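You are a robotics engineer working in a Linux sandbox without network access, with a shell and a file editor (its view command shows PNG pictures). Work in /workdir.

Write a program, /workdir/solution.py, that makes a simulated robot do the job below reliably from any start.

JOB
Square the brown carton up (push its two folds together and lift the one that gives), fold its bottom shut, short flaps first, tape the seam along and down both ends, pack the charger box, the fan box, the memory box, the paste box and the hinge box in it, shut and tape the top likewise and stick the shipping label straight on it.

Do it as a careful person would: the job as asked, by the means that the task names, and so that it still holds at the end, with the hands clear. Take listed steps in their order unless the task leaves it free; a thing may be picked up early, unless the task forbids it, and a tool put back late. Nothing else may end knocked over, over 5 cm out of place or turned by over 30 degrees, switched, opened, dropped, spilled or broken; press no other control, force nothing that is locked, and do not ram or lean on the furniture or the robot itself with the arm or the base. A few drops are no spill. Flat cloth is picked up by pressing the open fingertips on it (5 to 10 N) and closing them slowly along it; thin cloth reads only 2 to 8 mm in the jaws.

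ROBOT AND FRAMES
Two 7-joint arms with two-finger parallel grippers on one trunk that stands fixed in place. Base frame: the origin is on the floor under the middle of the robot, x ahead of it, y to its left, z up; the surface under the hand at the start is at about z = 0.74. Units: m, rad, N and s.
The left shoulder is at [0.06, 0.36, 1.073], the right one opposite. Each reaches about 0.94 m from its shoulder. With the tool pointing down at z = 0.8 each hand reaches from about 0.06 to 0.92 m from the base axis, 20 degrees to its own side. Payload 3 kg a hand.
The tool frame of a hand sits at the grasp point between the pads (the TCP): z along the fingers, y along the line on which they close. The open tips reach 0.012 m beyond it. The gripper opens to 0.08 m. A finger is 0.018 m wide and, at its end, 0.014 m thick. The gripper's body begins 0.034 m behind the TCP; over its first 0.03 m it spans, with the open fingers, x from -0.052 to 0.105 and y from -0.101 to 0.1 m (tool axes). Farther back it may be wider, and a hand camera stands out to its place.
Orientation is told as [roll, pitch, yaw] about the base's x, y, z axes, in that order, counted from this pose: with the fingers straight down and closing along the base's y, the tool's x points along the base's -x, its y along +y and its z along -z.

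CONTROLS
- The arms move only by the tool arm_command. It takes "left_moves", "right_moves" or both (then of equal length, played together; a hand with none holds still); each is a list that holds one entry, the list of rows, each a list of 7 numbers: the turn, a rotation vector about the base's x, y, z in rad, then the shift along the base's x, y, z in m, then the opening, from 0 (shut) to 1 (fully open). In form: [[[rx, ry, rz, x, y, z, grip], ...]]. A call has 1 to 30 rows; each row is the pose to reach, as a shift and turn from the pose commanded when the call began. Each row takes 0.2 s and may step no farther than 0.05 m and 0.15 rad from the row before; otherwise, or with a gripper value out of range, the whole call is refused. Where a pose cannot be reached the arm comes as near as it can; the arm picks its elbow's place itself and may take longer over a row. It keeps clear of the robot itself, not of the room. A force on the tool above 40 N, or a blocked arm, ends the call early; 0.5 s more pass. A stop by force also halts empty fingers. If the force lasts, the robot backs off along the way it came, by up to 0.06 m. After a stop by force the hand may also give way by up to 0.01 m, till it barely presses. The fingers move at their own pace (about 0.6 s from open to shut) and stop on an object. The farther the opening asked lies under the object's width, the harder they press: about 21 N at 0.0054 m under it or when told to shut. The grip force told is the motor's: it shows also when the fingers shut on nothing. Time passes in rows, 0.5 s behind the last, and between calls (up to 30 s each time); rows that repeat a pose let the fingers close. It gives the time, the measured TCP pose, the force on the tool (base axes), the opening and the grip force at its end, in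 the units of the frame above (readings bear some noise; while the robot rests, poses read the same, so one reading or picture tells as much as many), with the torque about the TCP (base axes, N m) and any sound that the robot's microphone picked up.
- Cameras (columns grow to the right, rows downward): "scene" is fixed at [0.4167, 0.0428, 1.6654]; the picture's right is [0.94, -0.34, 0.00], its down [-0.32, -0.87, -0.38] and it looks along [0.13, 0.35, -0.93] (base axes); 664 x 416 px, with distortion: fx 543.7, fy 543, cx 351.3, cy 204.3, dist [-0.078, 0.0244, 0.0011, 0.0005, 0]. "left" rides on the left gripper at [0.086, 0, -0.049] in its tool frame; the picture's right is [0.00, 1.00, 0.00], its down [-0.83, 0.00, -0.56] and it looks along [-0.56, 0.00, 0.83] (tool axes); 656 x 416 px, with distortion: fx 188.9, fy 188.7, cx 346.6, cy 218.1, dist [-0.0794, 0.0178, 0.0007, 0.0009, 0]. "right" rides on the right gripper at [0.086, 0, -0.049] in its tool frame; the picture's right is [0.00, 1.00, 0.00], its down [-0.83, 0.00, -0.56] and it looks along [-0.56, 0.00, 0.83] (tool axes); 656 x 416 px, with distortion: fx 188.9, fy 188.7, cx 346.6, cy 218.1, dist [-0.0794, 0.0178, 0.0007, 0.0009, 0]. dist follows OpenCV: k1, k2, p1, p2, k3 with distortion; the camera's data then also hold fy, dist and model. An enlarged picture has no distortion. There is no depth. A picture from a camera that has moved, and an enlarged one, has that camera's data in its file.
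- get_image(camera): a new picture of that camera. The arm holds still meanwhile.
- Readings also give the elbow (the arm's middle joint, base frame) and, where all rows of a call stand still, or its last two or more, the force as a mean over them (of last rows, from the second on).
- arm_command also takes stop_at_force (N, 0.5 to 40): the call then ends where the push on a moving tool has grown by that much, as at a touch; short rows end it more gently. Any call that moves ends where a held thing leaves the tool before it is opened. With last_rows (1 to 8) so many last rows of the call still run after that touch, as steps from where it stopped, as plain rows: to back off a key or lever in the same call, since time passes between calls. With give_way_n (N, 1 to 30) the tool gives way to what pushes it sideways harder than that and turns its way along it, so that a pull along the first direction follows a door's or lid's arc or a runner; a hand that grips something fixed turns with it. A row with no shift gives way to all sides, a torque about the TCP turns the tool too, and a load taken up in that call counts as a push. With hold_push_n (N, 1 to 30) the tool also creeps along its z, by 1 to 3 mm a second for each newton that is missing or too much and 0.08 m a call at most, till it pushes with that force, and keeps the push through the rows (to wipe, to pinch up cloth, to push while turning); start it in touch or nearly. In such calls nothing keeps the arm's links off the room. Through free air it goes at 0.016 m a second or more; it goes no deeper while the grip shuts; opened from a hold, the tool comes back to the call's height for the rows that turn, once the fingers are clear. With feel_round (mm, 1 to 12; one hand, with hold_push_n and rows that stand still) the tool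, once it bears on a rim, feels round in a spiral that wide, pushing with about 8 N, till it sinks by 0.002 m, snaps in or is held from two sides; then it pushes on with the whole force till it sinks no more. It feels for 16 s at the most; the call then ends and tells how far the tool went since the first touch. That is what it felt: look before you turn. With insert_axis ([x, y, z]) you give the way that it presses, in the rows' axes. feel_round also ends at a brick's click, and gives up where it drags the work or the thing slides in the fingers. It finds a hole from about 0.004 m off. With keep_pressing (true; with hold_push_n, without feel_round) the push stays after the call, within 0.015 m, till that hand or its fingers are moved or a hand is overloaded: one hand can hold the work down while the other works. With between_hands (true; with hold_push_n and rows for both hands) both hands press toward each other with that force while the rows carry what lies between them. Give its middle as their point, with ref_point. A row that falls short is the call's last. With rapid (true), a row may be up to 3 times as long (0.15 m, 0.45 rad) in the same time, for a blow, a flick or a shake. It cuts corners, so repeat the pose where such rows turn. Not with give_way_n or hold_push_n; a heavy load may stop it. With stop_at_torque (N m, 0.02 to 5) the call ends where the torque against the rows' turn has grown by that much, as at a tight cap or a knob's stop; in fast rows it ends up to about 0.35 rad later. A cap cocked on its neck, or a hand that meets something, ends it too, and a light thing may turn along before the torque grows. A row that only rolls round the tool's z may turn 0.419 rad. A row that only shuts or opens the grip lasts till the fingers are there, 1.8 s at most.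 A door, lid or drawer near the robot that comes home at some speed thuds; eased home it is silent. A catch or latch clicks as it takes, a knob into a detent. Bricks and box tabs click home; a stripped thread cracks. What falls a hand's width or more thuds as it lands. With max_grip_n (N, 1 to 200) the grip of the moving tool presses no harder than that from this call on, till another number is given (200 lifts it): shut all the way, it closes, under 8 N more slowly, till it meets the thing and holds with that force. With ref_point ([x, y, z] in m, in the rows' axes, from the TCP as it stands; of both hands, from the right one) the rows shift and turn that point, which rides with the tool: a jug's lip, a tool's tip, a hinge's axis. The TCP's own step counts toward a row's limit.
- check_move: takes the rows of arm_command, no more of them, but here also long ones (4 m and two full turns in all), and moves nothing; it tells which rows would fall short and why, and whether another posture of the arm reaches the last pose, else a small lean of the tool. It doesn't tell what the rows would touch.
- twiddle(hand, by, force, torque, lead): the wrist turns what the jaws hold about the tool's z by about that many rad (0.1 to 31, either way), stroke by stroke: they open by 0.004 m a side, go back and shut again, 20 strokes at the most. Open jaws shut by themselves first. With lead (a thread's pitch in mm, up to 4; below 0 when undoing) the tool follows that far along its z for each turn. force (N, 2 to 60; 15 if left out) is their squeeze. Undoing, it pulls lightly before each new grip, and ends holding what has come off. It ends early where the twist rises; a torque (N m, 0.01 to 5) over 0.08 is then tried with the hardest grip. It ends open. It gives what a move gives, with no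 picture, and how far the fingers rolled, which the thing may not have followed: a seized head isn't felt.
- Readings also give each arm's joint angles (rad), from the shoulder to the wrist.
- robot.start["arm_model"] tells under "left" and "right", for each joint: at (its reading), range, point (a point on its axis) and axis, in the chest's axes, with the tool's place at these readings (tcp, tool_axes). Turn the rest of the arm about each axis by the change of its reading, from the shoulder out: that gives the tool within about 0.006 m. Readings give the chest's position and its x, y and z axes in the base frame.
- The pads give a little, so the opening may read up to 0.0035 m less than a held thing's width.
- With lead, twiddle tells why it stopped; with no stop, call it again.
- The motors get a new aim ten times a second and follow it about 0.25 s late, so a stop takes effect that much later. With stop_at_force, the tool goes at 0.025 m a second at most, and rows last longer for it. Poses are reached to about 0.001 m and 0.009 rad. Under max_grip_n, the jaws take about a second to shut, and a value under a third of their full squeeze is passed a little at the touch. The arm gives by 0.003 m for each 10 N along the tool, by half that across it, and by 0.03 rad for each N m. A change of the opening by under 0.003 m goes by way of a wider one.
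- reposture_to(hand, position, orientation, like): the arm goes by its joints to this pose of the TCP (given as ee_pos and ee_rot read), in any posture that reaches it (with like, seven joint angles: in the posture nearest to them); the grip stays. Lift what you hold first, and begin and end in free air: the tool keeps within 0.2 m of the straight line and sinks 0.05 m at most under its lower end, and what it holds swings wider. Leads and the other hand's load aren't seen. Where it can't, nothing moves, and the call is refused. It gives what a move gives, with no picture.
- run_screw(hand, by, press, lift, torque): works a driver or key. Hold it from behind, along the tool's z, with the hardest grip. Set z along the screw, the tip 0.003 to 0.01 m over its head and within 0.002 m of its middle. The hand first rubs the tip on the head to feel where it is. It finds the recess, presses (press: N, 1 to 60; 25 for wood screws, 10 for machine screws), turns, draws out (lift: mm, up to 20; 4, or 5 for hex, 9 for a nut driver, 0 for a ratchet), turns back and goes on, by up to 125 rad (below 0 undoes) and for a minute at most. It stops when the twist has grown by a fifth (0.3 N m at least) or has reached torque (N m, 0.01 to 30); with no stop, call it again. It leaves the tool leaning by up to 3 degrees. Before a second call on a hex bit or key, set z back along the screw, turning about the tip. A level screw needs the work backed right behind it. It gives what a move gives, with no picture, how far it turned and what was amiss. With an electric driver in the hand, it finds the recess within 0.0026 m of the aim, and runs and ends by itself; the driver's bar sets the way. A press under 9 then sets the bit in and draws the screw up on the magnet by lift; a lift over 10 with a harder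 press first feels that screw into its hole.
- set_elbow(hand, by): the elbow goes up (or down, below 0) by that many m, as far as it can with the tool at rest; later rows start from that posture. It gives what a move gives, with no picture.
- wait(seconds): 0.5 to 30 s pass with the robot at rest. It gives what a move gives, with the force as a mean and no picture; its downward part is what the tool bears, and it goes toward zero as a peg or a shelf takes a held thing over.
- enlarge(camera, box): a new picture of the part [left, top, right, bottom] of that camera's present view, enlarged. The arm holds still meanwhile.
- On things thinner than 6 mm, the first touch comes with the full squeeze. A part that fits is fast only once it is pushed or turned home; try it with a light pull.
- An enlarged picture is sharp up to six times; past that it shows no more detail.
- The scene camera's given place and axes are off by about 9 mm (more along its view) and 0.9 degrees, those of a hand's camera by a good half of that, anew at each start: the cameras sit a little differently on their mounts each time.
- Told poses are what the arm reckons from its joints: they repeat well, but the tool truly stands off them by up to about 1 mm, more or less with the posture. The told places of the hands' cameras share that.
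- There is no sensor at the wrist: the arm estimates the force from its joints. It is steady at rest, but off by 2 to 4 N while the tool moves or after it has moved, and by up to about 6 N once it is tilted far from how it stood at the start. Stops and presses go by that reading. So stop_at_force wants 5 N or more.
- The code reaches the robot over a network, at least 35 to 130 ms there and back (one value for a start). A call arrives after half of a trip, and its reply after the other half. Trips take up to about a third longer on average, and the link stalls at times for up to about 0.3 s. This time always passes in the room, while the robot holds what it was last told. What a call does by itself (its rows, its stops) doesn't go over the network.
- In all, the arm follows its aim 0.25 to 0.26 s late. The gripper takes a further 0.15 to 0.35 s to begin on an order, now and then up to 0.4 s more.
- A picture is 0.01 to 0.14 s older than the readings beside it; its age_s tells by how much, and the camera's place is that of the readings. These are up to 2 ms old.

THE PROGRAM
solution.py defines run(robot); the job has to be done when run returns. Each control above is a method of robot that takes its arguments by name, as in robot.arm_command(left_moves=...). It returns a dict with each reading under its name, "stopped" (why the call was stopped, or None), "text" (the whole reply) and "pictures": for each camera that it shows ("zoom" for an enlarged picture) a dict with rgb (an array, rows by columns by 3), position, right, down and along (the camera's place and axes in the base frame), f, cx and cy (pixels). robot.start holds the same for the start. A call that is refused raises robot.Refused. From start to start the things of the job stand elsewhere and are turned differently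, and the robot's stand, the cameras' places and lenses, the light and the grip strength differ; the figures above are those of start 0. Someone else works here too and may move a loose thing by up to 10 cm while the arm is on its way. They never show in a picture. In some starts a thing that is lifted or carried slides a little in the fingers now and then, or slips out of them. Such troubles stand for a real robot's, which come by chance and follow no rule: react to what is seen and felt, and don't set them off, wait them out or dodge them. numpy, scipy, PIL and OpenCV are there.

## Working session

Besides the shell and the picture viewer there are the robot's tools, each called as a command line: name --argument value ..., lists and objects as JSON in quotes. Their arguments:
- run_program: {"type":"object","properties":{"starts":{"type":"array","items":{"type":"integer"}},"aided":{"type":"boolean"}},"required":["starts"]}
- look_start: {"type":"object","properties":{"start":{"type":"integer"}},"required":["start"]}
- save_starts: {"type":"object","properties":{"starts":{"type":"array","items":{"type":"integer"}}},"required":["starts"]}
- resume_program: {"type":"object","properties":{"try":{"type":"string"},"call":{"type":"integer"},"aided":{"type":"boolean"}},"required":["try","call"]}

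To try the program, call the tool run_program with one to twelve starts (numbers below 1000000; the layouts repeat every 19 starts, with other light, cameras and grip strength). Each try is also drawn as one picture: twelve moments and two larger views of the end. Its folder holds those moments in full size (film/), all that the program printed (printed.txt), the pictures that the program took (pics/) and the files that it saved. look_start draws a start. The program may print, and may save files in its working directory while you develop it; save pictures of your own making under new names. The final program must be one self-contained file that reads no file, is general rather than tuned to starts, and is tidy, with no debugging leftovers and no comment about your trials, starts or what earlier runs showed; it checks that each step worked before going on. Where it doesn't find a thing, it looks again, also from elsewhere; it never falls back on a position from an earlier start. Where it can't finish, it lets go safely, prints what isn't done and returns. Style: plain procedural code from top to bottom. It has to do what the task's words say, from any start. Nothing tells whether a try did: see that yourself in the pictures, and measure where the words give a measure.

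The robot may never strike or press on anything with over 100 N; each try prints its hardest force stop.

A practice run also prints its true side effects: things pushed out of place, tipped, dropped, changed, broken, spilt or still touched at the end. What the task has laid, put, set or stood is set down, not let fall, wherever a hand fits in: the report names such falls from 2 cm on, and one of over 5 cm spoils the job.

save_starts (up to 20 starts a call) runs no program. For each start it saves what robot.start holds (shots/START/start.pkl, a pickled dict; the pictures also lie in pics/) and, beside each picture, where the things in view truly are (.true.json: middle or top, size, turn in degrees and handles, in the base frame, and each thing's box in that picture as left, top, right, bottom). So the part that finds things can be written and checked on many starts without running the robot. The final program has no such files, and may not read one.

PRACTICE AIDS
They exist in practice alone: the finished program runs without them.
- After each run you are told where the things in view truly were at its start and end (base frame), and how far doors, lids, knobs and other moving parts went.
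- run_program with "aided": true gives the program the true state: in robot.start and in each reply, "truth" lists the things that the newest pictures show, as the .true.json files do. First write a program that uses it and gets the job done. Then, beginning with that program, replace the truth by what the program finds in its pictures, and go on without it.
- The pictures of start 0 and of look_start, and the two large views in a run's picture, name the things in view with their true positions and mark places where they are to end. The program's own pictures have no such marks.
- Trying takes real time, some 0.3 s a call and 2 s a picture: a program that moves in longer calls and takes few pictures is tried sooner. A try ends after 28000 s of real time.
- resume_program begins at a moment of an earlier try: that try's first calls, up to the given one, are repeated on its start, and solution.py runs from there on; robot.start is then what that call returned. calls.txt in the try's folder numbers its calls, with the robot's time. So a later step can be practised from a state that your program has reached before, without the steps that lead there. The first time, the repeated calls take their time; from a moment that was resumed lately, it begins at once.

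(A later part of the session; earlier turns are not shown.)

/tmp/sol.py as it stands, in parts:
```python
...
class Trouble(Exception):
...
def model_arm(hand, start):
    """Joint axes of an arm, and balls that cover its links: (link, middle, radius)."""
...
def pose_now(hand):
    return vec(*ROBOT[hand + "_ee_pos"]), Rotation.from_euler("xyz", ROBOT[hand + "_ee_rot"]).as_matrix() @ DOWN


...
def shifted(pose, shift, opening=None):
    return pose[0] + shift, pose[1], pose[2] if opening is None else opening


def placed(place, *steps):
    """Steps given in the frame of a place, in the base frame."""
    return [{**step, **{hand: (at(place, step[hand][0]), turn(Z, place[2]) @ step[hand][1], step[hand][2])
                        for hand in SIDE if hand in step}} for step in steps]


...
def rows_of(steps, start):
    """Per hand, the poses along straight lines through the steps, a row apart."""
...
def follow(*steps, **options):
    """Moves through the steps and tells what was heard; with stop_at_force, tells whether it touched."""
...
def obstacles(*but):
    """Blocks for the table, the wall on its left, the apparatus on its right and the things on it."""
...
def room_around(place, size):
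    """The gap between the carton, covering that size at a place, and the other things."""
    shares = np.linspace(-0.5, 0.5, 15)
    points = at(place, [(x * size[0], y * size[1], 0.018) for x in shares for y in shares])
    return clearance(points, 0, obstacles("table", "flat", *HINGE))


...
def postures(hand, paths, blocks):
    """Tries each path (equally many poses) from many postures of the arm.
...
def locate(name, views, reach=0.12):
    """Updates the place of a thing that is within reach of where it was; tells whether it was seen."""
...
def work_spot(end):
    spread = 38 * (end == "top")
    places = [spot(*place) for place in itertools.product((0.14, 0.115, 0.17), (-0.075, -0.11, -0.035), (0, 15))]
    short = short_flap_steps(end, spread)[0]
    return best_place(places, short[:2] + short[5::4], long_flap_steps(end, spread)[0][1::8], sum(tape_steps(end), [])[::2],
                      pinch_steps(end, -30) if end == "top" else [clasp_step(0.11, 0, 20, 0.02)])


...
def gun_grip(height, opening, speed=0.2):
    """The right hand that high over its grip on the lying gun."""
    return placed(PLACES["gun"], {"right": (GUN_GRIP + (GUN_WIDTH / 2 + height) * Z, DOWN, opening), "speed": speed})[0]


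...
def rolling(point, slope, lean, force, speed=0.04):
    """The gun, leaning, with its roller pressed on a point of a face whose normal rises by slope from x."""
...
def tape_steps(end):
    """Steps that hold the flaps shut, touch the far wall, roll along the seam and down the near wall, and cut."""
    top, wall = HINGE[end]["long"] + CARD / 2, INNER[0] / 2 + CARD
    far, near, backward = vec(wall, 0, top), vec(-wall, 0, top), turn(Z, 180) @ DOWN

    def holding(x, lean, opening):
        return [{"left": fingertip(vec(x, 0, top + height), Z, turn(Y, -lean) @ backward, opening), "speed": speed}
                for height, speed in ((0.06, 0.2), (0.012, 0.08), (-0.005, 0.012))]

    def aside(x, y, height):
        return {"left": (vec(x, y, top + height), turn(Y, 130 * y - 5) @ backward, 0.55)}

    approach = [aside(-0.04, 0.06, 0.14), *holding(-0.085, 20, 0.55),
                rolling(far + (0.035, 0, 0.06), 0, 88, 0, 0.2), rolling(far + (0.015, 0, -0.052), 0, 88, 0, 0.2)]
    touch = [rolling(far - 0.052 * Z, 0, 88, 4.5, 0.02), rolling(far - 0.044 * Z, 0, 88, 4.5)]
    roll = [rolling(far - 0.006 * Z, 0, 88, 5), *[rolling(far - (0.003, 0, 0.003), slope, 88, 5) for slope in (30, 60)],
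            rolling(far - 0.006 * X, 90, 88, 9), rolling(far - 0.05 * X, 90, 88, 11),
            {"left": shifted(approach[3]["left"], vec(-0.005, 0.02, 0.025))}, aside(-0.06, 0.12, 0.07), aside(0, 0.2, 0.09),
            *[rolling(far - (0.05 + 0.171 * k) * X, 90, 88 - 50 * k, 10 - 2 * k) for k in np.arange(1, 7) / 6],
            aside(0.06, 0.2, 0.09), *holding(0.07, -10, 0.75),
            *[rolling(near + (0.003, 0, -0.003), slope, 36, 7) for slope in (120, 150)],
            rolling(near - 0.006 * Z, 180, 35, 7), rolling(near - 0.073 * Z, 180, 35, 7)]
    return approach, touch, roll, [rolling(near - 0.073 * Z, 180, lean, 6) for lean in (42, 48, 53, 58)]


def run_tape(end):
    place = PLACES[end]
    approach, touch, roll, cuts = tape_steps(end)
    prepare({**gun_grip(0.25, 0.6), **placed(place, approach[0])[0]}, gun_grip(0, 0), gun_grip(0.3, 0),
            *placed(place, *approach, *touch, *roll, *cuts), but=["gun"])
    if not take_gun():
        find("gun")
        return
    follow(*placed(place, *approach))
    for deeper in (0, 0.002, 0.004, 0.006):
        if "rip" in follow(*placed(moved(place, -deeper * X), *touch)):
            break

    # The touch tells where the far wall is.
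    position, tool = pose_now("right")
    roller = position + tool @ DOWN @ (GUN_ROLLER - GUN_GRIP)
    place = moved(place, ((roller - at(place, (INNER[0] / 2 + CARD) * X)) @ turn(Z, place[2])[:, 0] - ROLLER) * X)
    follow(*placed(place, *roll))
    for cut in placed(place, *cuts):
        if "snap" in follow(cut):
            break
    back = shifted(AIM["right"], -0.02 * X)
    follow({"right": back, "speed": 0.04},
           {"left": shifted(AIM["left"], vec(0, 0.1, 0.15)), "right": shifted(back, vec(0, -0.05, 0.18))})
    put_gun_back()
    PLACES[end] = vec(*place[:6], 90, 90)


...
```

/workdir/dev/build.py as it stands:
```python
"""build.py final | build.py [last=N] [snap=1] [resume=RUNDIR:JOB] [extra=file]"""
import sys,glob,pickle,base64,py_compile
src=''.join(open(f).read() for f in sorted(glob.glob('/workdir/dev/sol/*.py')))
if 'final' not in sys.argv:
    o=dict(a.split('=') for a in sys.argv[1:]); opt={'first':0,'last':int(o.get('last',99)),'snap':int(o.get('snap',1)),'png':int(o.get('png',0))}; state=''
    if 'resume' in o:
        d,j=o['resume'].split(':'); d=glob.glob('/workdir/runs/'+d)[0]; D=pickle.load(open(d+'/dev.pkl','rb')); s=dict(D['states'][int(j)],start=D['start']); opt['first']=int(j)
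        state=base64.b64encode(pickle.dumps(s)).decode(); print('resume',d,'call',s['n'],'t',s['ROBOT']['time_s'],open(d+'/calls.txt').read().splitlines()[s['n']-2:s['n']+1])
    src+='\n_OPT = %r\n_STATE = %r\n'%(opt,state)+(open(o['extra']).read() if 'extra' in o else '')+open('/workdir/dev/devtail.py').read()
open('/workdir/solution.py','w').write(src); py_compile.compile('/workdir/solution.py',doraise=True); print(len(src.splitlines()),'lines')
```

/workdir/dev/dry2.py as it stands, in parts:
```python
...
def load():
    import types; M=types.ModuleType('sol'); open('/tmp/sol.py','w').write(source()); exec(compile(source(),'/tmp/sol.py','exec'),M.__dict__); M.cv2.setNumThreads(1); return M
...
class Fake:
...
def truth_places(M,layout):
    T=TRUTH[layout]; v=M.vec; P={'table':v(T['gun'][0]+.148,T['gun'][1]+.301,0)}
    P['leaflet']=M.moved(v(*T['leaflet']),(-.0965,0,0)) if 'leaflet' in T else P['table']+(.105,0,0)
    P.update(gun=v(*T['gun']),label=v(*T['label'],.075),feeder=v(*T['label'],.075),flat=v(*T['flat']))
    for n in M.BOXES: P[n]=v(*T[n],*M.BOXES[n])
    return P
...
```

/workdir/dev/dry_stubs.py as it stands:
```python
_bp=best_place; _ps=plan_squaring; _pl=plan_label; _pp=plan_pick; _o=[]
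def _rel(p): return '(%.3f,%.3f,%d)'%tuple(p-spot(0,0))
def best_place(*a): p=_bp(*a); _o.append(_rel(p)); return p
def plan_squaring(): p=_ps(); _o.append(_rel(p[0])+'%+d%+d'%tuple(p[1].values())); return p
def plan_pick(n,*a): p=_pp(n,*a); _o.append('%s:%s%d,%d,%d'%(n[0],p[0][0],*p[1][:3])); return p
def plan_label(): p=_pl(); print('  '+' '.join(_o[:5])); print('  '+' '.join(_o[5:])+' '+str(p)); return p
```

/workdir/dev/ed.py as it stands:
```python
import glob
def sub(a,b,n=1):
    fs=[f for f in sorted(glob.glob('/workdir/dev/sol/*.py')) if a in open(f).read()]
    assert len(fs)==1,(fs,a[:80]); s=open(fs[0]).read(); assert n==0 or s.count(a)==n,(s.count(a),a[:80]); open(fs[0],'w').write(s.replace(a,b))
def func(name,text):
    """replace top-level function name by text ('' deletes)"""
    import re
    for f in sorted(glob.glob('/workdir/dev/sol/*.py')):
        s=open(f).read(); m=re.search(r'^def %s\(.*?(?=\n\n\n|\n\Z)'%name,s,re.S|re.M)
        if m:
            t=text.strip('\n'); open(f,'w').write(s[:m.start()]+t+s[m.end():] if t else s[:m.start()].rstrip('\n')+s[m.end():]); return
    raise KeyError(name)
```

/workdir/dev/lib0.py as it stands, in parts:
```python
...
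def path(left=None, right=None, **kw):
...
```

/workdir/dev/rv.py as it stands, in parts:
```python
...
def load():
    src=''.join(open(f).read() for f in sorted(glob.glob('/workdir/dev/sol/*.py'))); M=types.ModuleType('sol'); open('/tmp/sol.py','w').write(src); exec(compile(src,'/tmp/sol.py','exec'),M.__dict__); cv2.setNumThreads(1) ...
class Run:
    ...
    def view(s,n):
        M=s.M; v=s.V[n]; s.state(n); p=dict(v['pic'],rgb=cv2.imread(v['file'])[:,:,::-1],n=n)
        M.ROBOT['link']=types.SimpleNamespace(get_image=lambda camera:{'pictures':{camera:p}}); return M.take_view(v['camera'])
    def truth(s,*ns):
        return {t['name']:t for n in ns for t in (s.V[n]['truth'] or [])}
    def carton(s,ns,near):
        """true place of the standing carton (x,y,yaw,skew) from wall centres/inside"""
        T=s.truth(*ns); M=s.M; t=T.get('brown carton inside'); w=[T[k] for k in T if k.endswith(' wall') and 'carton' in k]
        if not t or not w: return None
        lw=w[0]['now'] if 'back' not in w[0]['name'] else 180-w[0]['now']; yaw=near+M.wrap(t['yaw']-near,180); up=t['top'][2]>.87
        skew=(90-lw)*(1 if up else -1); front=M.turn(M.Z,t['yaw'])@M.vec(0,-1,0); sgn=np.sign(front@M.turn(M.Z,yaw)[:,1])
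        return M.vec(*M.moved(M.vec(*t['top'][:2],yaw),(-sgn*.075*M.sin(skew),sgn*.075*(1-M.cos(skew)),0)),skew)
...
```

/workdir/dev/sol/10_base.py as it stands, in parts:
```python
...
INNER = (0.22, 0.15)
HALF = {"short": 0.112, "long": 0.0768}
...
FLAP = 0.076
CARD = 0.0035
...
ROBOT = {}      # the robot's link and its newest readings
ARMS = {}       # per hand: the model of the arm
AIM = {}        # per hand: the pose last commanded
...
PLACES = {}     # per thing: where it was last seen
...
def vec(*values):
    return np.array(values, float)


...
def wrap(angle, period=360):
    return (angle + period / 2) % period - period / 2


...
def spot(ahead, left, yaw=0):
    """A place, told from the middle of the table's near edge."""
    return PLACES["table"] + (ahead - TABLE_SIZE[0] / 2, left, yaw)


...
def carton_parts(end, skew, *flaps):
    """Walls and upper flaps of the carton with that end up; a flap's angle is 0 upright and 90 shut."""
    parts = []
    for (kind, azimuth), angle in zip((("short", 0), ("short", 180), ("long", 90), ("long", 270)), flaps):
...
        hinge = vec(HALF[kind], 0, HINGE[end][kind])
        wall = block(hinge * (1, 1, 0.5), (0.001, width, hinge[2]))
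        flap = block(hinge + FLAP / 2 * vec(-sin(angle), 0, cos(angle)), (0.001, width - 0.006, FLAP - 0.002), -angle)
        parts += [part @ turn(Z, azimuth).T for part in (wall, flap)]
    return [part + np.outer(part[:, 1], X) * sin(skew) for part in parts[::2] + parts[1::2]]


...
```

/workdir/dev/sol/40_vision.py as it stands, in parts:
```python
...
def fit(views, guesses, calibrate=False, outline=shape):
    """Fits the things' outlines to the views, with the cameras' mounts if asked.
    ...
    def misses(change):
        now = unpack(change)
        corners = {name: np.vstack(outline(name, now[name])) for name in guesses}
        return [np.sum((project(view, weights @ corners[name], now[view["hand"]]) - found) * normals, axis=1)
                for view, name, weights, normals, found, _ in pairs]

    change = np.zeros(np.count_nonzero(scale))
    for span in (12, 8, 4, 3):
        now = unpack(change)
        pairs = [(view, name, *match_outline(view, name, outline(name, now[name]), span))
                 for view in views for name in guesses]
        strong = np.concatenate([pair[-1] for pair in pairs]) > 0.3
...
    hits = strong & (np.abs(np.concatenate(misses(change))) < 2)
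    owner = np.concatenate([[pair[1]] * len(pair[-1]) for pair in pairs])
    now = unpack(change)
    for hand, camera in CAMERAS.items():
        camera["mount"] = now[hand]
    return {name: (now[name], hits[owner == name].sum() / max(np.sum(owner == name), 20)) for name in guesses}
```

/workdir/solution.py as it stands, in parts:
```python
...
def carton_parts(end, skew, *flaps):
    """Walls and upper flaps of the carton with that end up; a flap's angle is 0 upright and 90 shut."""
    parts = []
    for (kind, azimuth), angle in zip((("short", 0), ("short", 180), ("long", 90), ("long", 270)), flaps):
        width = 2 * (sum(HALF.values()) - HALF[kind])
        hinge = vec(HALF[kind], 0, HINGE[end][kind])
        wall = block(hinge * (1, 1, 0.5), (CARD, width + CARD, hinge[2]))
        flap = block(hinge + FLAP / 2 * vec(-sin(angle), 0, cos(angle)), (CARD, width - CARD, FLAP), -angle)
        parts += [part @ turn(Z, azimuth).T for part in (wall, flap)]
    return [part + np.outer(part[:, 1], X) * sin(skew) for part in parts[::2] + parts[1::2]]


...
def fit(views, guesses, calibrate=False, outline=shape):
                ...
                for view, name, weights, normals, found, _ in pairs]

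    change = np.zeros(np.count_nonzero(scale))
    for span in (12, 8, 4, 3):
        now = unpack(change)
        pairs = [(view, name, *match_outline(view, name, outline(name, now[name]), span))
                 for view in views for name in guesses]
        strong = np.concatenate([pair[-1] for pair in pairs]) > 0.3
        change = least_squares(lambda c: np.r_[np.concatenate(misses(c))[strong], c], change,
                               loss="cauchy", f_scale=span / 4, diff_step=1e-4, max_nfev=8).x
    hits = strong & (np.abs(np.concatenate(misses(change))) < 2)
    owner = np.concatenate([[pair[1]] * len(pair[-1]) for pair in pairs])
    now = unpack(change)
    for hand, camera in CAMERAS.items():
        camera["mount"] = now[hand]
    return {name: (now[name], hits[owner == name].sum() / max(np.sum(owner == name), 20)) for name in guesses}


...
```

```bash
cd /workdir && python3 - <<'E'
import sys; sys.path.insert(0,'/workdir/dev')
from ed import *
sub('''        width = 2 * (sum(HALF.values()) - HALF[kind])
''','''        width = INNER[kind == "short"]
''')
sub('(CARD, width + CARD, hinge[2])','(0.001, width, hinge[2])')
sub('(CARD, width - CARD, FLAP)','(0.001, width - 0.006, FLAP - 0.002)')
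sub('''        change = least_squares(lambda c: np.r_[np.concatenate(misses(c))[strong], c], change,
                               loss="cauchy", f_scale=span / 4, diff_step=1e-4, max_nfev=8).x
''','''        soft = span / 5
        change = least_squares(lambda c: np.r_[soft * np.arcsinh(np.concatenate(misses(c))[strong] / soft), c], change,
                               method="lm", max_nfev=8 * (len(change) + 1)).x
''')
E
cat > dev/evalv.py <<'E'
"""re-run every locate of runs offline and compare with truth: evalv.py GLOB [names]"""
import sys; sys.path.insert(0,'/workdir/dev')
from rv import *
from multiprocessing import Pool
def one(d):
    R=Run(os.path.basename(d)); M=R.M; out=[]; seen=set()
    for f in R.D['finds']:
        key=(tuple(f['views']),tuple(f['guesses']))
        if key in seen or None in f['views']: continue
        seen.add(key)
        if sys.argv[2:] and not set(f['guesses'])&set(sys.argv[2].split(',')): continue
        V=[R.view(n) for n in f['views']]; T=R.truth(*f['views']); G=f['guesses']
        if len(G)>1: res=M.fit(V,G,True)
        else:
            (n,g),=G.items(); M.PLACES[n]=g; ok=M.locate(n,V); res={n:(M.PLACES[n],M.fit(V,{n:M.PLACES[n]})[n][1]*(1 if ok else -1))}
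        for n,(p,q) in res.items():
            k={'gun':'red tape gun','label':'shipping label'}.get(n,n+' box')
            t=R.carton(f['views'],p[2]) if n in M.HINGE else M.vec(*T[k]['centre'][:2],T[k]['yaw']+90*(n=='label')) if k in T else None
            if t is None: continue
            out.append('%s#%d(%.0f,%.0f,%.1f%s q%.0f)'%(n[:3],f['views'][-1],*(p[:2]-t[:2])*1000,M.wrap(p[2]-t[2],90 if n=='fan' else 180),',s%.1f,f%s'%(p[3]-t[3],'/'.join('%.0f'%a for a in p[4:])) if n in M.HINGE else '',q*100))
    return os.path.basename(d)+' '+' '.join(out)
if __name__=='__main__':
    with Pool(2) as P: print('\n'.join(P.map(one,sorted(glob.glob('/workdir/runs/'+sys.argv[1])),1)))
E
time python3 dev/evalv.py '032*' bottom,label; python3 dev/dry2.py 12,5 v | grep -A3 -B1 "run_tape" | cut -c1-150
```

```text
032_start0 lab#20(-2,0,0.2 q62) mem#20(-0,1,-0.2 q99) pas#20(-1,1,-0.5 q86) cha#20(-2,1,0.3 q85) fan#20(-1,0,0.3 q95) hin#20(-0,1,-0.5 q87) bot#48(-1,-0,0.8,s0.5,f-0/-2/2/0 q95) bot#58(-1,1,1.1,s0.5,f-0/0/-0/-1 q96) bot#69(-0,-0,0.3,s0.2,f90/87/-2/-2 q97)
032_start1 lab#20(1,-0,0.3 q86) mem#20(1,0,-0.2 q97) pas#20(1,-1,2.2 q88) cha#20(0,-0,0.6 q94) fan#20(1,-0,0.2 q96) hin#20(1,-0,0.8 q89) bot#48(1,-1,0.3,s0.7,f-1/-1/1/2 q94) bot#58(1,-1,0.6,s0.9,f0/1/-2/1 q92) bot#69(1,-1,1.0,s0.6,f88/89/-1/1 q93)
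032_start17 lab#20(-1,-0,0.7 q88) mem#20(1,1,1.4 q92) pas#20(1,0,-0.3 q76) cha#20(-1,1,0.2 q92) fan#20(0,1,-0.2 q94) hin#20(1,1,0.4 q83) bot#48(-0,-1,-0.1,s0.1,f-1/-1/1/1 q95) bot#58(-0,-0,0.4,s-0.0,f-0/-0/-2/-1 q96) bot#69(0,-0,-0.3,s-0.2,f88/87/-2/-2 q94)
032_start5 lab#20(1,-1,-0.3 q82) mem#20(1,-1,0.2 q97) pas#20(2,-1,0.1 q81) cha#20(1,-1,-0.9 q73) fan#20(2,-1,-0.0 q87) hin#20(1,-0,-0.6 q89) bot#48(1,-2,-0.0,s1.0,f-0/1/0/2 q98) bot#58(1,-2,0.9,s0.6,f1/-1/-2/1 q99) bot#69(1,-2,0.6,s0.2,f88/88/-2/1 q98)
  put_in:fan:1250: l.hand/top -3
  run_tape:top:1140: l.q4 54
  run_tape:top:1145: r.q4 75
   look right q [ 0.66 -0.17  0.01  2.13  0.17  1.39  0.62]
   look left q [ 0.49 -0.55 -0.39  2.43 -0.16  1.49  0.21]
   look left q [ 0.15  0.04 -0.03  1.99 -0.2   1.6  -0.37]
--
   look right q [ 0.7  -0.24 -0.    2.16  0.    1.23 -0.87]
   run_tape right q [ 0.62 -0.19 -0.11  2.43 -0.03  0.91  0.36]
   run_tape left q [ 0.66 -0.45 -0.17  2.58 -0.06  1.05 -2.6 ]
   look left q [ 0.03 -0.6  -0.    2.47 -0.    1.27 -1.54]
   look right q [ 0.7  -0.24 -0.    2.16  0.    1.23 -0.87]
   turn_over right q [ 0.51 -0.14  0.06  2.55  1.4   0.72 -2.12]
--
   look right q [ 0.7  -0.24 -0.    2.16  0.    1.23 -0.87]
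   run_tape right q [ 0.62 -0.19 -0.11  2.43 -0.03  0.91  0.36]
   run_tape left q [ 0.95 -0.45 -0.41  2.76 -0.18  0.84 -2.17]
   look left q [ 0.03 -0.6  -0.    2.47 -0.    1.27 -1.54]
   look right q [ 0.7  -0.24 -0.    2.16  0.    1.23 -0.87]
   look left q [ 0.03 -0.5   0.    2.43  0.01  1.48  0.02]
--
  take_gun::1073: r.hand/gun 3
  run_tape:bot:1131: l.q4 33
  run_tape:bot:1133: l.q4 33
  run_tape:bot:1140: l.q4 33 r.q5 0
  run_tape SHORT: left 15 right 4
  run_tape:bot:1142: r.q5 53
  put_gun_back::1083: r.q6 0 r.q1 0
  put_gun_back SHORT: right 329
  put_gun_back::1084: r.q1 0
--
  put_in:fan:1250: l.hand/top -3
  run_tape:top:1140: l.q4 66
   look right q [ 0.72 -0.28  0.02  2.25  0.18  1.37  0.68]
   look left q [ 0.03 -0.67 -0.    2.55  0.01  1.52  0.03]
   look left q [ 0.11 -0.11  0.02  2.16 -0.19  1.58 -0.35]
--
   look right q [ 0.77 -0.35 -0.    2.27 -0.    1.23 -0.8 ]
   run_tape right q [ 1.16 -0.39 -0.59  2.55 -0.26  0.94  0.6 ]
   run_tape left q [-0.01 -0.68  0.53  2.68  0.38  1.15 -2.9 ]
   look left q [ 0.03 -0.77  0.    2.58 -0.    1.33 -1.54]
   look right q [ 0.77 -0.35 -0.    2.27 -0.    1.23 -0.8 ]
   turn_over right q [ 0.59 -0.26  0.06  2.68  1.46  0.67 -2.12]
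--
   look right q [ 0.77 -0.35 -0.    2.27 -0.    1.23 -0.8 ]
   run_tape right q [ 0.69 -0.33 -0.12  2.56 -0.05  0.91  0.43]
   run_tape left q [ 0.96 -0.44 -0.42  2.75 -0.19  0.83 -2.17]
   look left q [ 0.03 -0.77  0.    2.58 -0.    1.33 -1.54]
   look right q [ 0.77 -0.35 -0.    2.27 -0.    1.23 -0.8 ]
   look left q [ 0.03 -0.67 -0.    2.55  0.01  1.52  0.03]
real	0m15.249s
user	0m23.692s
sys	0m1.143s
```

```bash
cd /workdir && python3 - <<'E'
import sys; sys.path.insert(0,'/workdir/dev')
from ed import *
sub('''    return approach, touch, roll, [rolling(near - 0.073 * Z, 180, lean, 6) for lean in (42, 48, 53, 58)]''',
'''    cuts = [rolling(near - 0.073 * Z, 180, lean, 6) for lean in (42, 48, 53, 58)]
    leave = [rolling(near - (0.022, 0, 0.07), 180, 56, 0),
             {**aside(0.06, 0.14, 0.16), **rolling(near - (0.025, 0, -0.06), 180, 75, 0, 0.15)}]
    return approach, touch, roll, cuts, leave''')
sub('''roll along the seam and down the near wall, and cut."""''','''roll along the seam and down the near wall, cut and leave."""''')
sub('''    approach, touch, roll, cuts = tape_steps(end)''','''    approach, touch, roll, cuts, leave = tape_steps(end)''')
sub('''*placed(place, *approach, *touch, *roll, *cuts), but=["gun"])''','''*placed(place, *approach, *touch, *roll, *cuts, *leave), gun_grip(0.3, 0), gun_grip(0, 0), but=["gun"])''')
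sub('''    back = shifted(AIM["right"], -0.02 * X)
    follow({"right": back, "speed": 0.04},
           {"left": shifted(AIM["left"], vec(0, 0.1, 0.15)), "right": shifted(back, vec(0, -0.05, 0.18))})
''','''    follow(*placed(place, *leave))
''')
E
cat > /tmp/tp.py <<'E'
import sys; sys.path.insert(0,'/workdir/dev'); L=int(sys.argv[1]); end=sys.argv[2]; sys.argv=['x','13']
from dry2 import *
import itertools
M=load(); R=Fake(M,L,False); M.ROBOT.update(R.start,link=R)
for h in M.SIDE: M.model_arm(h,R.start); M.AIM[h]=(*M.pose_now(h),1.)
P=M.PLACES; P.update(truth_places(M,L)); del P['flat']
print(M.ARMS['right']['range'].T)
for pl in itertools.product((.14,.17,.2),(-.075,-.11),(0,15)):
    place=M.spot(*pl); steps=M.placed(place,*sum(M.tape_steps(end),[])); o='%s room %.0f'%(pl,M.room_around(place,M.INNER)*1000)
    for h in M.SIDE:
        path=[s[h] for s in steps if h in s]
        if h=='right': path=[M.gun_grip(0,0)[h],M.gun_grip(.3,0)[h]]+path+[M.gun_grip(.3,0)[h]]
        rows=M.rows_of([{h:p} for p in path],{h:path[0]})[h]
        (c,),(t,)=M.postures(h,[rows],M.obstacles('gun')); b=t[c.argmin()]; a=M.ARMS[h]['range']; m=np.minimum(b-a[:,0],a[:,1]-b); i,j=np.unravel_index(m.argmin(),m.shape)
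        o+=' | %s %.1f q%d m%.2f at %d/%d dq %.2f'%(h[0],c.min(),j+1,m.min(),i,len(b),abs(np.diff(b,axis=0)).max())
        if pl==(.14,-.075,0) and h=='right': print(b[::4])
    print(o)
E
python3 /tmp/tp.py 5 bottom
```

```text
[[-2.86 -1.73 -2.86  0.1  -2.86 -0.58 -3.65]
 [ 2.86  1.73  2.86  3.04  2.86  3.12  2.08]]
[[ 0.85  0.36 -0.2   2.61  0.38  0.19  0.11]
 [ 1.06 -0.14 -0.5   2.65 -0.11  0.61  0.47]
 [ 1.03 -0.43 -0.43  2.47 -0.2   1.07  0.55]
 [ 1.12 -0.18 -0.61  2.2   0.35  1.18  0.53]
 [ 1.12  0.05 -0.7   2.03  0.92  1.33  0.59]
 [ 1.07  0.2  -0.68  1.96  1.45  1.37  0.74]
 [ 1.07  0.29 -0.59  1.93  1.99  1.26  0.9 ]
 [ 1.07  0.38 -0.55  2.09  2.11  1.35  0.68]
 [ 1.1   0.26 -0.57  2.1   2.05  1.26  0.75]
 [ 1.19  0.07 -0.53  2.3   2.09  1.14  0.57]
 [ 1.28 -0.17 -0.43  2.54  2.25  0.98  0.11]
 [ 1.36 -0.3  -0.27  2.72  2.53  0.92 -0.38]
 [ 1.42 -0.3  -0.11  2.82  2.83  0.97 -0.79]
 [ 1.42 -0.05 -0.12  2.84  2.86  1.23 -0.87]
 [ 1.35 -0.13 -0.22  2.78  2.65  1.12 -0.36]
 [ 1.39 -0.42 -0.22  2.71  2.57  0.78 -0.01]
 [ 1.38 -0.55 -0.38  2.67  1.7   0.62  0.49]
 [ 1.18 -0.53 -0.43  2.61  0.84  0.87  0.73]
 [ 1.04 -0.45 -0.41  2.48  0.32  1.06  0.65]
 [ 0.93 -0.41 -0.34  2.48 -0.16  1.06  0.52]]
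(0.14, -0.075, 0) room 34 | l 31.3 q4 m0.00 at 7/32 dq 0.17 | r 5.2 q5 m0.00 at 52/77 dq 0.27
(0.14, -0.075, 15) room 49 | l 2.9 q4 m0.07 at 8/32 dq 0.20 | r 2.5 q4 m0.07 at 48/74 dq 0.23
(0.14, -0.11, 0) room 47 | l 2.7 q4 m0.07 at 7/32 dq 0.25 | r 3.3 q5 m0.05 at 52/77 dq 0.32
(0.14, -0.11, 15) room 58 | l 1.1 q4 m0.12 at 9/32 dq 0.24 | r 6.4 q4 m0.06 at 49/74 dq 0.57
(0.17, -0.075, 0) room 4 | l 4.1 q4 m0.04 at 7/32 dq 0.19 | r 1.5 q5 m0.10 at 52/77 dq 0.24
(0.17, -0.075, 15) room 20 | l 1.4 q4 m0.11 at 8/32 dq 0.25 | r 1.4 q4 m0.11 at 48/74 dq 0.20
(0.17, -0.11, 0) room 37 | l 1.2 q4 m0.13 at 7/32 dq 0.27 | r 1.1 q4 m0.11 at 51/77 dq 0.24
(0.17, -0.11, 15) room 29 | l 0.4 q4 m0.18 at 9/32 dq 0.26 | r 4.3 q4 m0.04 at 48/74 dq 0.33
(0.2, -0.075, 0) room 3 | l 1.6 q4 m0.12 at 7/32 dq 0.27 | r 0.4 q5 m0.19 at 51/77 dq 0.21
(0.2, -0.075, 15) room 0 | l 0.4 q4 m0.17 at 8/32 dq 0.26 | r 0.5 q4 m0.14 at 48/74 dq 0.20
(0.2, -0.11, 0) room 38 | l 0.5 q4 m0.17 at 7/32 dq 0.27 | r 0.5 q4 m0.15 at 51/77 dq 0.22
(0.2, -0.11, 15) room 12 | l 0.4 q4 m0.25 at 8/32 dq 0.28 | r 2.3 q4 m0.07 at 48/74 dq 0.19
```

```bash
cd /workdir && python3 - <<'E'
import sys; sys.path.insert(0,'/workdir/dev')
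from ed import *
sub('sum(tape_steps(end), [])[::2],','sum(tape_steps(end), []),')
sub('(0.14, 0.115, 0.17), (-0.075, -0.11, -0.035)','(0.14, 0.115, 0.17, 0.2), (-0.075, -0.11, -0.035)')
E
HIDE=put_in,take_gun,look,~ timeout 570 python3 dev/dry2.py 0,1,5,9,12,17 | grep -v "put_gun_back:: r.hand/gun [0-9-]*$"; python3 dev/build.py
```

```text
== 0: 282 calls, 694 s sim, cpu 42
  push_flaps:bot: arms 22
  take_label:: l.q5 54
  (0.050,-0.060,-12)-1+1 (0.140,-0.075,0) (0.085,-0.055,0) (0.085,-0.030,90) m:l180,8,0
  p:l225,8,0 c:l0,8,0 f:l90,8,0 h:l0,8,0 (0.140,-0.075,15) ('left', 50, 0, -1)
== 1: 282 calls, 684 s sim, cpu 42
  (0.050,-0.060,-12)+1+1 (0.140,-0.075,0) (0.085,-0.030,0) (0.085,-0.030,90) m:l180,8,0
  p:l45,8,0 c:l180,8,0 f:l0,8,0 h:r0,8,0 (0.140,-0.075,15) ('left', 40, 40, 1)
== 5: 282 calls, 688 s sim, cpu 42
  stand_up:: l.q4 29 r.hand/gun -4
  run_tape:bot: l.q4 0
  run_tape SHORT: left 11
  turn_over:: l.q4 1 r.hand/gun -2
  push_flaps:top: l.q4 56
  pick:mem: l.hand/top 4
  run_tape:top: l.q4 66
  (0.110,-0.040,0)-1+1 (0.140,-0.035,15) (0.120,-0.055,0) (0.120,-0.030,90) m:l150,32,0
  p:l225,-4,0 c:l195,8,0 f:l180,8,0 h:l180,8,0 (0.170,-0.075,15) ('right', 50, 40, 1)
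== 9: 282 calls, 684 s sim, cpu 42
  (0.080,0.000,0)+1+1 (0.140,-0.075,0) (0.085,-0.030,0) (0.085,-0.030,90) m:l0,8,0
  p:l0,8,0 c:l150,32,0 f:l90,8,0 h:l180,8,0 (0.140,-0.075,0) ('left', 40, 40, 1)
== 12: 282 calls, 690 s sim, cpu 42
  stand_up:: l.q4 50
  (0.080,-0.080,-12)-1+1 (0.140,-0.075,0) (0.100,-0.055,0) (0.120,-0.030,90) m:l210,44,0
  p:l180,8,0 c:l345,8,0 f:l90,8,0 h:r0,-4,0 (0.140,-0.075,15) ('right', 40, 40, 1)
== 17: 282 calls, 687 s sim, cpu 44
  (0.050,-0.040,0)+1+1 (0.115,-0.075,0) (0.085,-0.055,0) (0.085,-0.030,90) m:l180,-4,0
  p:l0,-4,0 c:l210,20,0 f:l0,8,0 h:r210,20,-10 (0.115,-0.075,15) ('left', 40, 40, 1)
1495 lines
```

run_program --starts '[2,3,9,12]' --aided true

```text
start 2: the program ran to its end; ended at 321 s after 134 calls; force stops 0; side effects: px carton right is still touched; picture: runs/033_start2/film.png
truly, at the start (base frame, m): brown carton middle [0.536, 0.194, 0.742], turned -106.0 degrees; charger box middle [0.722, 0.459, 0.755], turned 0.0 degrees; brown carton inside top [0.498, 0.205, 0.818], turned -106.0 degrees; fan box middle [0.756, 0.162, 0.751], turned -39.0 degrees; memory box middle [0.677, 0.376, 0.749], turned 98.0 degrees; paste box middle [0.765, 0.035, 0.752], turned -91.0 degrees; hinge box middle [0.678, -0.002, 0.752], turned -13.0 degrees; shipping label middle [0.486, 0.436, 0.815], turned -115.0 degrees; label feeder middle [0.51, 0.425, 0.777], turned -115.0 degrees; brown carton back top flap middle [0.574, 0.026, 0.751], turned to 0.0 degrees (shut 90.0, open 0.0); red tape gun middle [0.552, -0.161, 0.769], turned 10.0 degrees; brown carton back wall middle [0.494, 0.05, 0.751], turned to 178.0 degrees (shut 90.0, open 0.0); brown carton left bottom flap middle [0.47, 0.25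, 0.748], turned to 0.0 degrees (shut 90.0, open 0.0); brown carton left wall middle [0.546, 0.227, 0.748], turned to 2.0 degrees (shut 90.0, open 0.0); brown carton back bottom flap middle [0.413, 0.074, 0.751], turned to 0.0 degrees (shut 90.0, open 0.0); brown carton front bottom flap middle [0.456, 0.217, 0.742], turned to 0.0 degrees (shut 90.0, open 0.0)
truly, at the end (base frame, m): brown carton middle [0.247, 0.153, 0.812], turned -176.0 degrees; charger box middle [0.722, 0.459, 0.755], turned 0.0 degrees; fan box middle [0.756, 0.162, 0.751], turned -39.0 degrees; memory box middle [0.677, 0.376, 0.749], turned 98.0 degrees; paste box middle [0.765, 0.035, 0.752], turned -91.0 degrees; hinge box middle [0.678, -0.002, 0.752], turned -13.0 degrees; shipping label middle [0.486, 0.436, 0.815], turned -115.0 degrees
truly, parts that move: brown carton back top flap turns from 90 (shut) to 0 (open) degrees: 0 at the start, 0 to 1.2 on the way, 0.4 at the end; brown carton back wall turns from 90 (shut) to 0 (open) degrees: 178 at the start, 45 to 178 on the way, 92.6 at the end; brown carton left bottom flap turns from 90 (shut) to 0 (open) degrees: 0 at the start, 0 to 144.1 on the way, 89.7 at the end; brown carton left wall turns from 90 (shut) to 0 (open) degrees: 2 at the start, 2 to 135 on the way, 87.4 at the end; brown carton back bottom flap turns from 90 (shut) to 0 (open) degrees: 0 at the start, -0.5 to 90.3 on the way, 89.8 at the end; brown carton front bottom flap turns from 90 (shut) to 0 (open) degrees: 0 at the start, -0.1 to 90.3 on the way, 89.8 at the end; brown carton left top flap turns from 90 (shut) to 0 (open) degrees: 0 at the start, 0 to 7.1 on the way, 1.5 at the end; brown carton front top flap turns from 90 (shut) to 0 (open) degrees: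 0 at the start, 0 to 1.6 on the way, 0.8 at the end
Stopped: the bottom is not to be seen. Not done: taping the bottom, turning the carton over, packing the memory box, packing the paste box, packing the charger box, packing the fan box, packing the hinge box, folding the top, taping the top, sticking the label on.

start 3: the program ran to its end; ended at 278 s after 107 calls; force stops 1, the hardest at 44 N; side effects: px gun is still touched; picture: runs/033_start3/film.png
truly, at the start (base frame, m): charger box middle [0.721, 0.431, 0.755], turned 147.0 degrees; brown carton inside top [0.519, 0.195, 0.818], turned -99.0 degrees; fan box middle [0.741, 0.263, 0.751], turned -81.0 degrees; memory box middle [0.741, 0.159, 0.749], turned 110.0 degrees; paste box middle [0.749, 0.045, 0.752], turned 50.0 degrees; hinge box middle [0.87, -0.048, 0.752], turned -116.0 degrees; shipping label middle [0.527, 0.425, 0.815], turned -103.0 degrees; label feeder middle [0.552, 0.419, 0.777], turned -103.0 degrees; brown carton left bottom flap middle [0.485, 0.237, 0.748], turned to 0.0 degrees (shut 90.0, open 0.0); brown carton front bottom flap middle [0.476, 0.203, 0.742], turned to 0.0 degrees (shut 90.0, open 0.0); brown carton back bottom flap middle [0.452, 0.055, 0.751], turned to 0.0 degrees (shut 90.0, open 0.0); brown carton left wall middle [0.564, 0.224, 0.748], turned to 2.0 degrees (shut 90.0, open 0.0); brown carton back wall middle [0.535, 0.041, 0.751], turned to 178.0 degrees (shut 90.0, open 0.0); red tape gun middle [0.602, -0.161, 0.769], turned 10.0 degrees; brown carton left top flap middle [0.643, 0.211, 0.748], turned to 0.0 degrees (shut 90.0, open 0.0); brown carton back top flap middle [0.617, 0.028, 0.751], turned to 0.0 degrees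 (shut 90.0, open 0.0)
truly, at the end (base frame, m): brown carton middle [0.592, 0.152, 0.861], turned -178.0 degrees; charger box middle [0.721, 0.431, 0.755], turned 147.0 degrees; brown carton inside top [0.595, 0.075, 0.901], turned -178.0 degrees; fan box middle [0.741, 0.263, 0.751], turned -81.0 degrees; memory box middle [0.741, 0.159, 0.749], turned 110.0 degrees; paste box middle [0.749, 0.045, 0.752], turned 50.0 degrees; hinge box middle [0.87, -0.048, 0.752], turned -116.0 degrees; shipping label middle [0.527, 0.425, 0.815], turned -103.0 degrees; brown carton back bottom flap middle [0.596, 0.036, 0.907], turned to 90.3 degrees (shut 90.0, open 0.0); brown carton front bottom flap middle [0.593, 0.114, 0.907], turned to 90.3 degrees (shut 90.0, open 0.0); brown carton left bottom flap middle [0.668, 0.078, 0.903], turned to 90.0 degrees (shut 90.0, open 0.0); red tape gun middle [0.382, 0.068, 0.899], turned 4.0 degrees; brown carton right bottom flap middle [0.521, 0.072, 0.902], turned to 91.8 degrees (shut 90.0, open 0.0); brown carton back wall middle [0.597, -0.002, 0.861], turned to 90.3 degrees (shut 90.0, open 0.0); brown carton left wall middle [0.706, 0.079, 0.861], turned to 89.7 degrees (shut 90.0, open 0.0); brown carton right wall middle [0.483, 0.07, 0.861], turned to 89.7 degrees (shut 90.0, open 0.0)
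truly, parts that move: brown carton left bottom flap turns from 90 (shut) to 0 (open) degrees: 0 at the start, 0 to 143.7 on the way, 90 at the end; brown carton front bottom flap turns from 90 (shut) to 0 (open) degrees: 0 at the start, -0.2 to 90.3 on the way, 90.3 at the end; brown carton back bottom flap turns from 90 (shut) to 0 (open) degrees: 0 at the start, -0.6 to 90.3 on the way, 90.3 at the end; brown carton left wall turns from 90 (shut) to 0 (open) degrees: 2 at the start, 2 to 135 on the way, 89.7 at the end; brown carton back wall turns from 90 (shut) to 0 (open) degrees: 178 at the start, 45 to 178 on the way, 90.3 at the end; brown carton left top flap turns from 90 (shut) to 0 (open) degrees: 0 at the start, 0 to 0.3 on the way, 0.3 at the end; brown carton back top flap turns from 90 (shut) to 0 (open) degrees: 0 at the start, -1.7 to 1.9 on the way, -0.9 at the end; brown carton front top flap turns from 90 (shut) to 0 (open) degrees: 0 at the start, 0 to 1.4 on the way, 0.7 at the end
Stopped: stopped in row 3 (right hand): the force on the tool passed its limit at 44 N (the readings are from after the stop); the commanded pose is now the measured one. Not done: taping the bottom, turning the carton over, packing the memory box, packing the paste box, packing the charger box, packing the fan box, packing the hinge box, folding the top, taping the top, sticking the label on.

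start 9: the program ran to its end; ended at 440 s after 173 calls; force stops 0; side effects: px gun on the floor; picture: runs/033_start9/film.png
truly, at the start (base frame, m): charger box middle [0.69, 0.435, 0.755], turned -115.0 degrees; brown carton inside top [0.484, 0.294, 0.818], turned -102.0 degrees; fan box middle [0.716, 0.255, 0.751], turned -127.0 degrees; memory box middle [0.684, 0.166, 0.749], turned 9.0 degrees; paste box middle [0.692, 0.085, 0.752], turned -24.0 degrees; hinge box middle [0.741, 0.016, 0.752], turned 1.0 degrees; shipping label middle [0.541, 0.493, 0.815], turned -96.0 degrees; label feeder middle [0.566, 0.491, 0.777], turned -96.0 degrees; brown carton back wall middle [0.492, 0.139, 0.751], turned to 178.0 degrees (shut 90.0, open 0.0); brown carton left bottom flap middle [0.452, 0.337, 0.748], turned to 0.0 degrees (shut 90.0, open 0.0); brown carton back top flap middle [0.574, 0.121, 0.751], turned to 0.0 degrees (shut 90.0, open 0.0); brown carton back bottom flap middle [0.41, 0.156, 0.751], turned to 0.0 degrees (shut 90.0, open 0.0); brown carton left wall middle [0.53, 0.32, 0.748], turned to 2.0 degrees (shut 90.0, open 0.0); brown carton front bottom flap middle [0.441, 0.303, 0.742], turned to 0.0 degrees (shut 90.0, open 0.0); red tape gun middle [0.552, -0.111, 0.769], turned 10.0 degrees; brown carton left top flap middle [0.609, 0.303, 0.748], turned to 0.0 degrees (shut 90.0, open 0.0)
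truly, at the end (base frame, m): brown carton middle [0.507, 0.297, 0.861], turned 162.0 degrees; charger box middle [0.69, 0.435, 0.755], turned -115.0 degrees; brown carton inside top [0.483, 0.225, 0.901], turned 162.0 degrees; memory box middle [0.684, 0.166, 0.749], turned 9.0 degrees; hinge box middle [0.741, 0.016, 0.752], turned 1.0 degrees; shipping label middle [0.541, 0.493, 0.815], turned -96.0 degrees; brown carton left bottom flap middle [0.552, 0.202, 0.905], turned to 87.9 degrees (shut 90.0, open 0.0); brown carton back bottom flap middle [0.466, 0.181, 0.93], turned to 53.2 degrees (shut 90.0, open 0.0); brown carton front bottom flap middle [0.498, 0.268, 0.93], turned to 53.1 degrees (shut 90.0, open 0.0); brown carton left wall middle [0.588, 0.19, 0.861], turned to 89.0 degrees (shut 90.0, open 0.0); brown carton right bottom flap middle [0.412, 0.247, 0.902], turned to 91.8 degrees (shut 90.0, open 0.0); brown carton back wall middle [0.457, 0.152, 0.861], turned to 91.0 degrees (shut 90.0, open 0.0); brown carton right wall middle [0.376, 0.26, 0.861], turned to 89.0 degrees (shut 90.0, open 0.0); brown carton left top flap middle [0.588, 0.19, 0.782], turned to 0.2 degrees (shut 90.0, open 0.0); brown carton front top flap middle [0.507, 0.297, 0.778], turned to 1.2 degrees (shut 90.0, open 0.0); brown carton right top flap middle [0.376, 0.26, 0.782], turned to -0.3 degrees (shut 90.0, open 0.0)
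truly, parts that move: brown carton back wall turns from 90 (shut) to 0 (open) degrees: 178 at the start, 45 to 178 on the way, 91 at the end; brown carton left bottom flap turns from 90 (shut) to 0 (open) degrees: 0 at the start, 0 to 142.4 on the way, 87.9 at the end; brown carton back top flap turns from 90 (shut) to 0 (open) degrees: 0 at the start, -0.3 to 1.8 on the way, 0.2 at the end; brown carton back bottom flap turns from 90 (shut) to 0 (open) degrees: 0 at the start, -0.3 to 90.3 on the way, 53.2 at the end; brown carton left wall turns from 90 (shut) to 0 (open) degrees: 2 at the start, 2 to 135 on the way, 89 at the end; brown carton front bottom flap turns from 90 (shut) to 0 (open) degrees: 0 at the start, -0.6 to 90.3 on the way, 53.1 at the end; brown carton left top flap turns from 90 (shut) to 0 (open) degrees: 0 at the start, 0 to 0.3 on the way, 0.2 at the end; brown carton front top flap turns from 90 (shut) to 0 (open) degrees: 0 at the start, 0 to 3.1 on the way, 1.2 at the end
Stopped: right hand out of reach, approached as far as the arm can row 28 (row 28: joint 5 at its end (1 is at the shoulder); short by 0.006 m and 0.035 rad). Not done: taping the bottom, turning the carton over, packing the memory box, packing the paste box, packing the charger box, packing the fan box, packing the hinge box, folding the top, taping the top, sticking the label on.

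start 12: the program ran to its end; ended at 331 s after 133 calls; force stops 0; side effects: px carton right is still touched; picture: runs/033_start12/film.png
truly, at the start (base frame, m): brown carton middle [0.43, 0.241, 0.742], turned -92.0 degrees; charger box middle [0.645, 0.482, 0.755], turned -15.0 degrees; brown carton inside top [0.39, 0.243, 0.818], turned -92.0 degrees; fan box middle [0.632, 0.368, 0.751], turned -165.0 degrees; memory box middle [0.61, 0.126, 0.749], turned 101.0 degrees; paste box middle [0.637, 0.253, 0.752], turned 35.0 degrees; hinge box middle [0.709, 0.04, 0.752], turned 34.0 degrees; shipping label middle [0.426, 0.458, 0.815], turned -84.0 degrees; brown carton back top flap middle [0.508, 0.088, 0.751], turned to 0.0 degrees (shut 90.0, open 0.0); red tape gun middle [0.502, -0.111, 0.769], turned 10.0 degrees; brown carton back wall middle [0.424, 0.091, 0.751], turned to 178.0 degrees (shut 90.0, open 0.0); brown carton back bottom flap middle [0.34, 0.095, 0.751], turned to 0.0 degrees (shut 90.0, open 0.0); label feeder middle [0.452, 0.461, 0.777], turned -84.0 degrees; brown carton front top flap middle [0.513, 0.238, 0.742], turned to 0.0 degrees (shut 90.0, open 0.0); brown carton left top flap middle [0.511, 0.273, 0.748], turned to 0.0 degrees (shut 90.0, open 0.0); brown carton left wall middle [0.431, 0.276, 0.748], turned to 2.0 degrees (shut 90.0, open 0.0)
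truly, at the end (base frame, m): brown carton middle [0.225, 0.197, 0.838], turned -177.0 degrees; charger box middle [0.645, 0.482, 0.755], turned -15.0 degrees; brown carton inside top [0.201, 0.12, 0.869], turned -177.0 degrees; fan box middle [0.632, 0.368, 0.751], turned -165.0 degrees; memory box middle [0.61, 0.126, 0.749], turned 101.0 degrees; paste box middle [0.637, 0.253, 0.752], turned 35.0 degrees; hinge box middle [0.709, 0.04, 0.752], turned 34.0 degrees; shipping label middle [0.426, 0.458, 0.815], turned -84.0 degrees
truly, parts that move: brown carton back top flap turns from 90 (shut) to 0 (open) degrees: 0 at the start, 0 to 1.7 on the way, 0.2 at the end; brown carton back wall turns from 90 (shut) to 0 (open) degrees: 178 at the start, 45 to 178 on the way, 92.1 at the end; brown carton back bottom flap turns from 90 (shut) to 0 (open) degrees: 0 at the start, 0 to 90.3 on the way, 89.6 at the end; brown carton front top flap turns from 90 (shut) to 0 (open) degrees: 0 at the start, 0 to 1.5 on the way, 0.9 at the end; brown carton left top flap turns from 90 (shut) to 0 (open) degrees: 0 at the start, 0 to 1.3 on the way, 1.3 at the end; brown carton left wall turns from 90 (shut) to 0 (open) degrees: 2 at the start, 2 to 135 on the way, 87.9 at the end; brown carton left bottom flap turns from 90 (shut) to 0 (open) degrees: 0 at the start, 0 to 144.5 on the way, 89.7 at the end; brown carton front bottom flap turns from 90 (shut) to 0 (open) degrees: 0 at the start, -0.2 to 90.3 on the way, 89.5 at the end
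Stopped: the bottom is not to be seen. Not done: taping the bottom, turning the carton over, packing the memory box, packing the paste box, packing the charger box, packing the fan box, packing the hinge box, folding the top, taping the top, sticking the label on.
```

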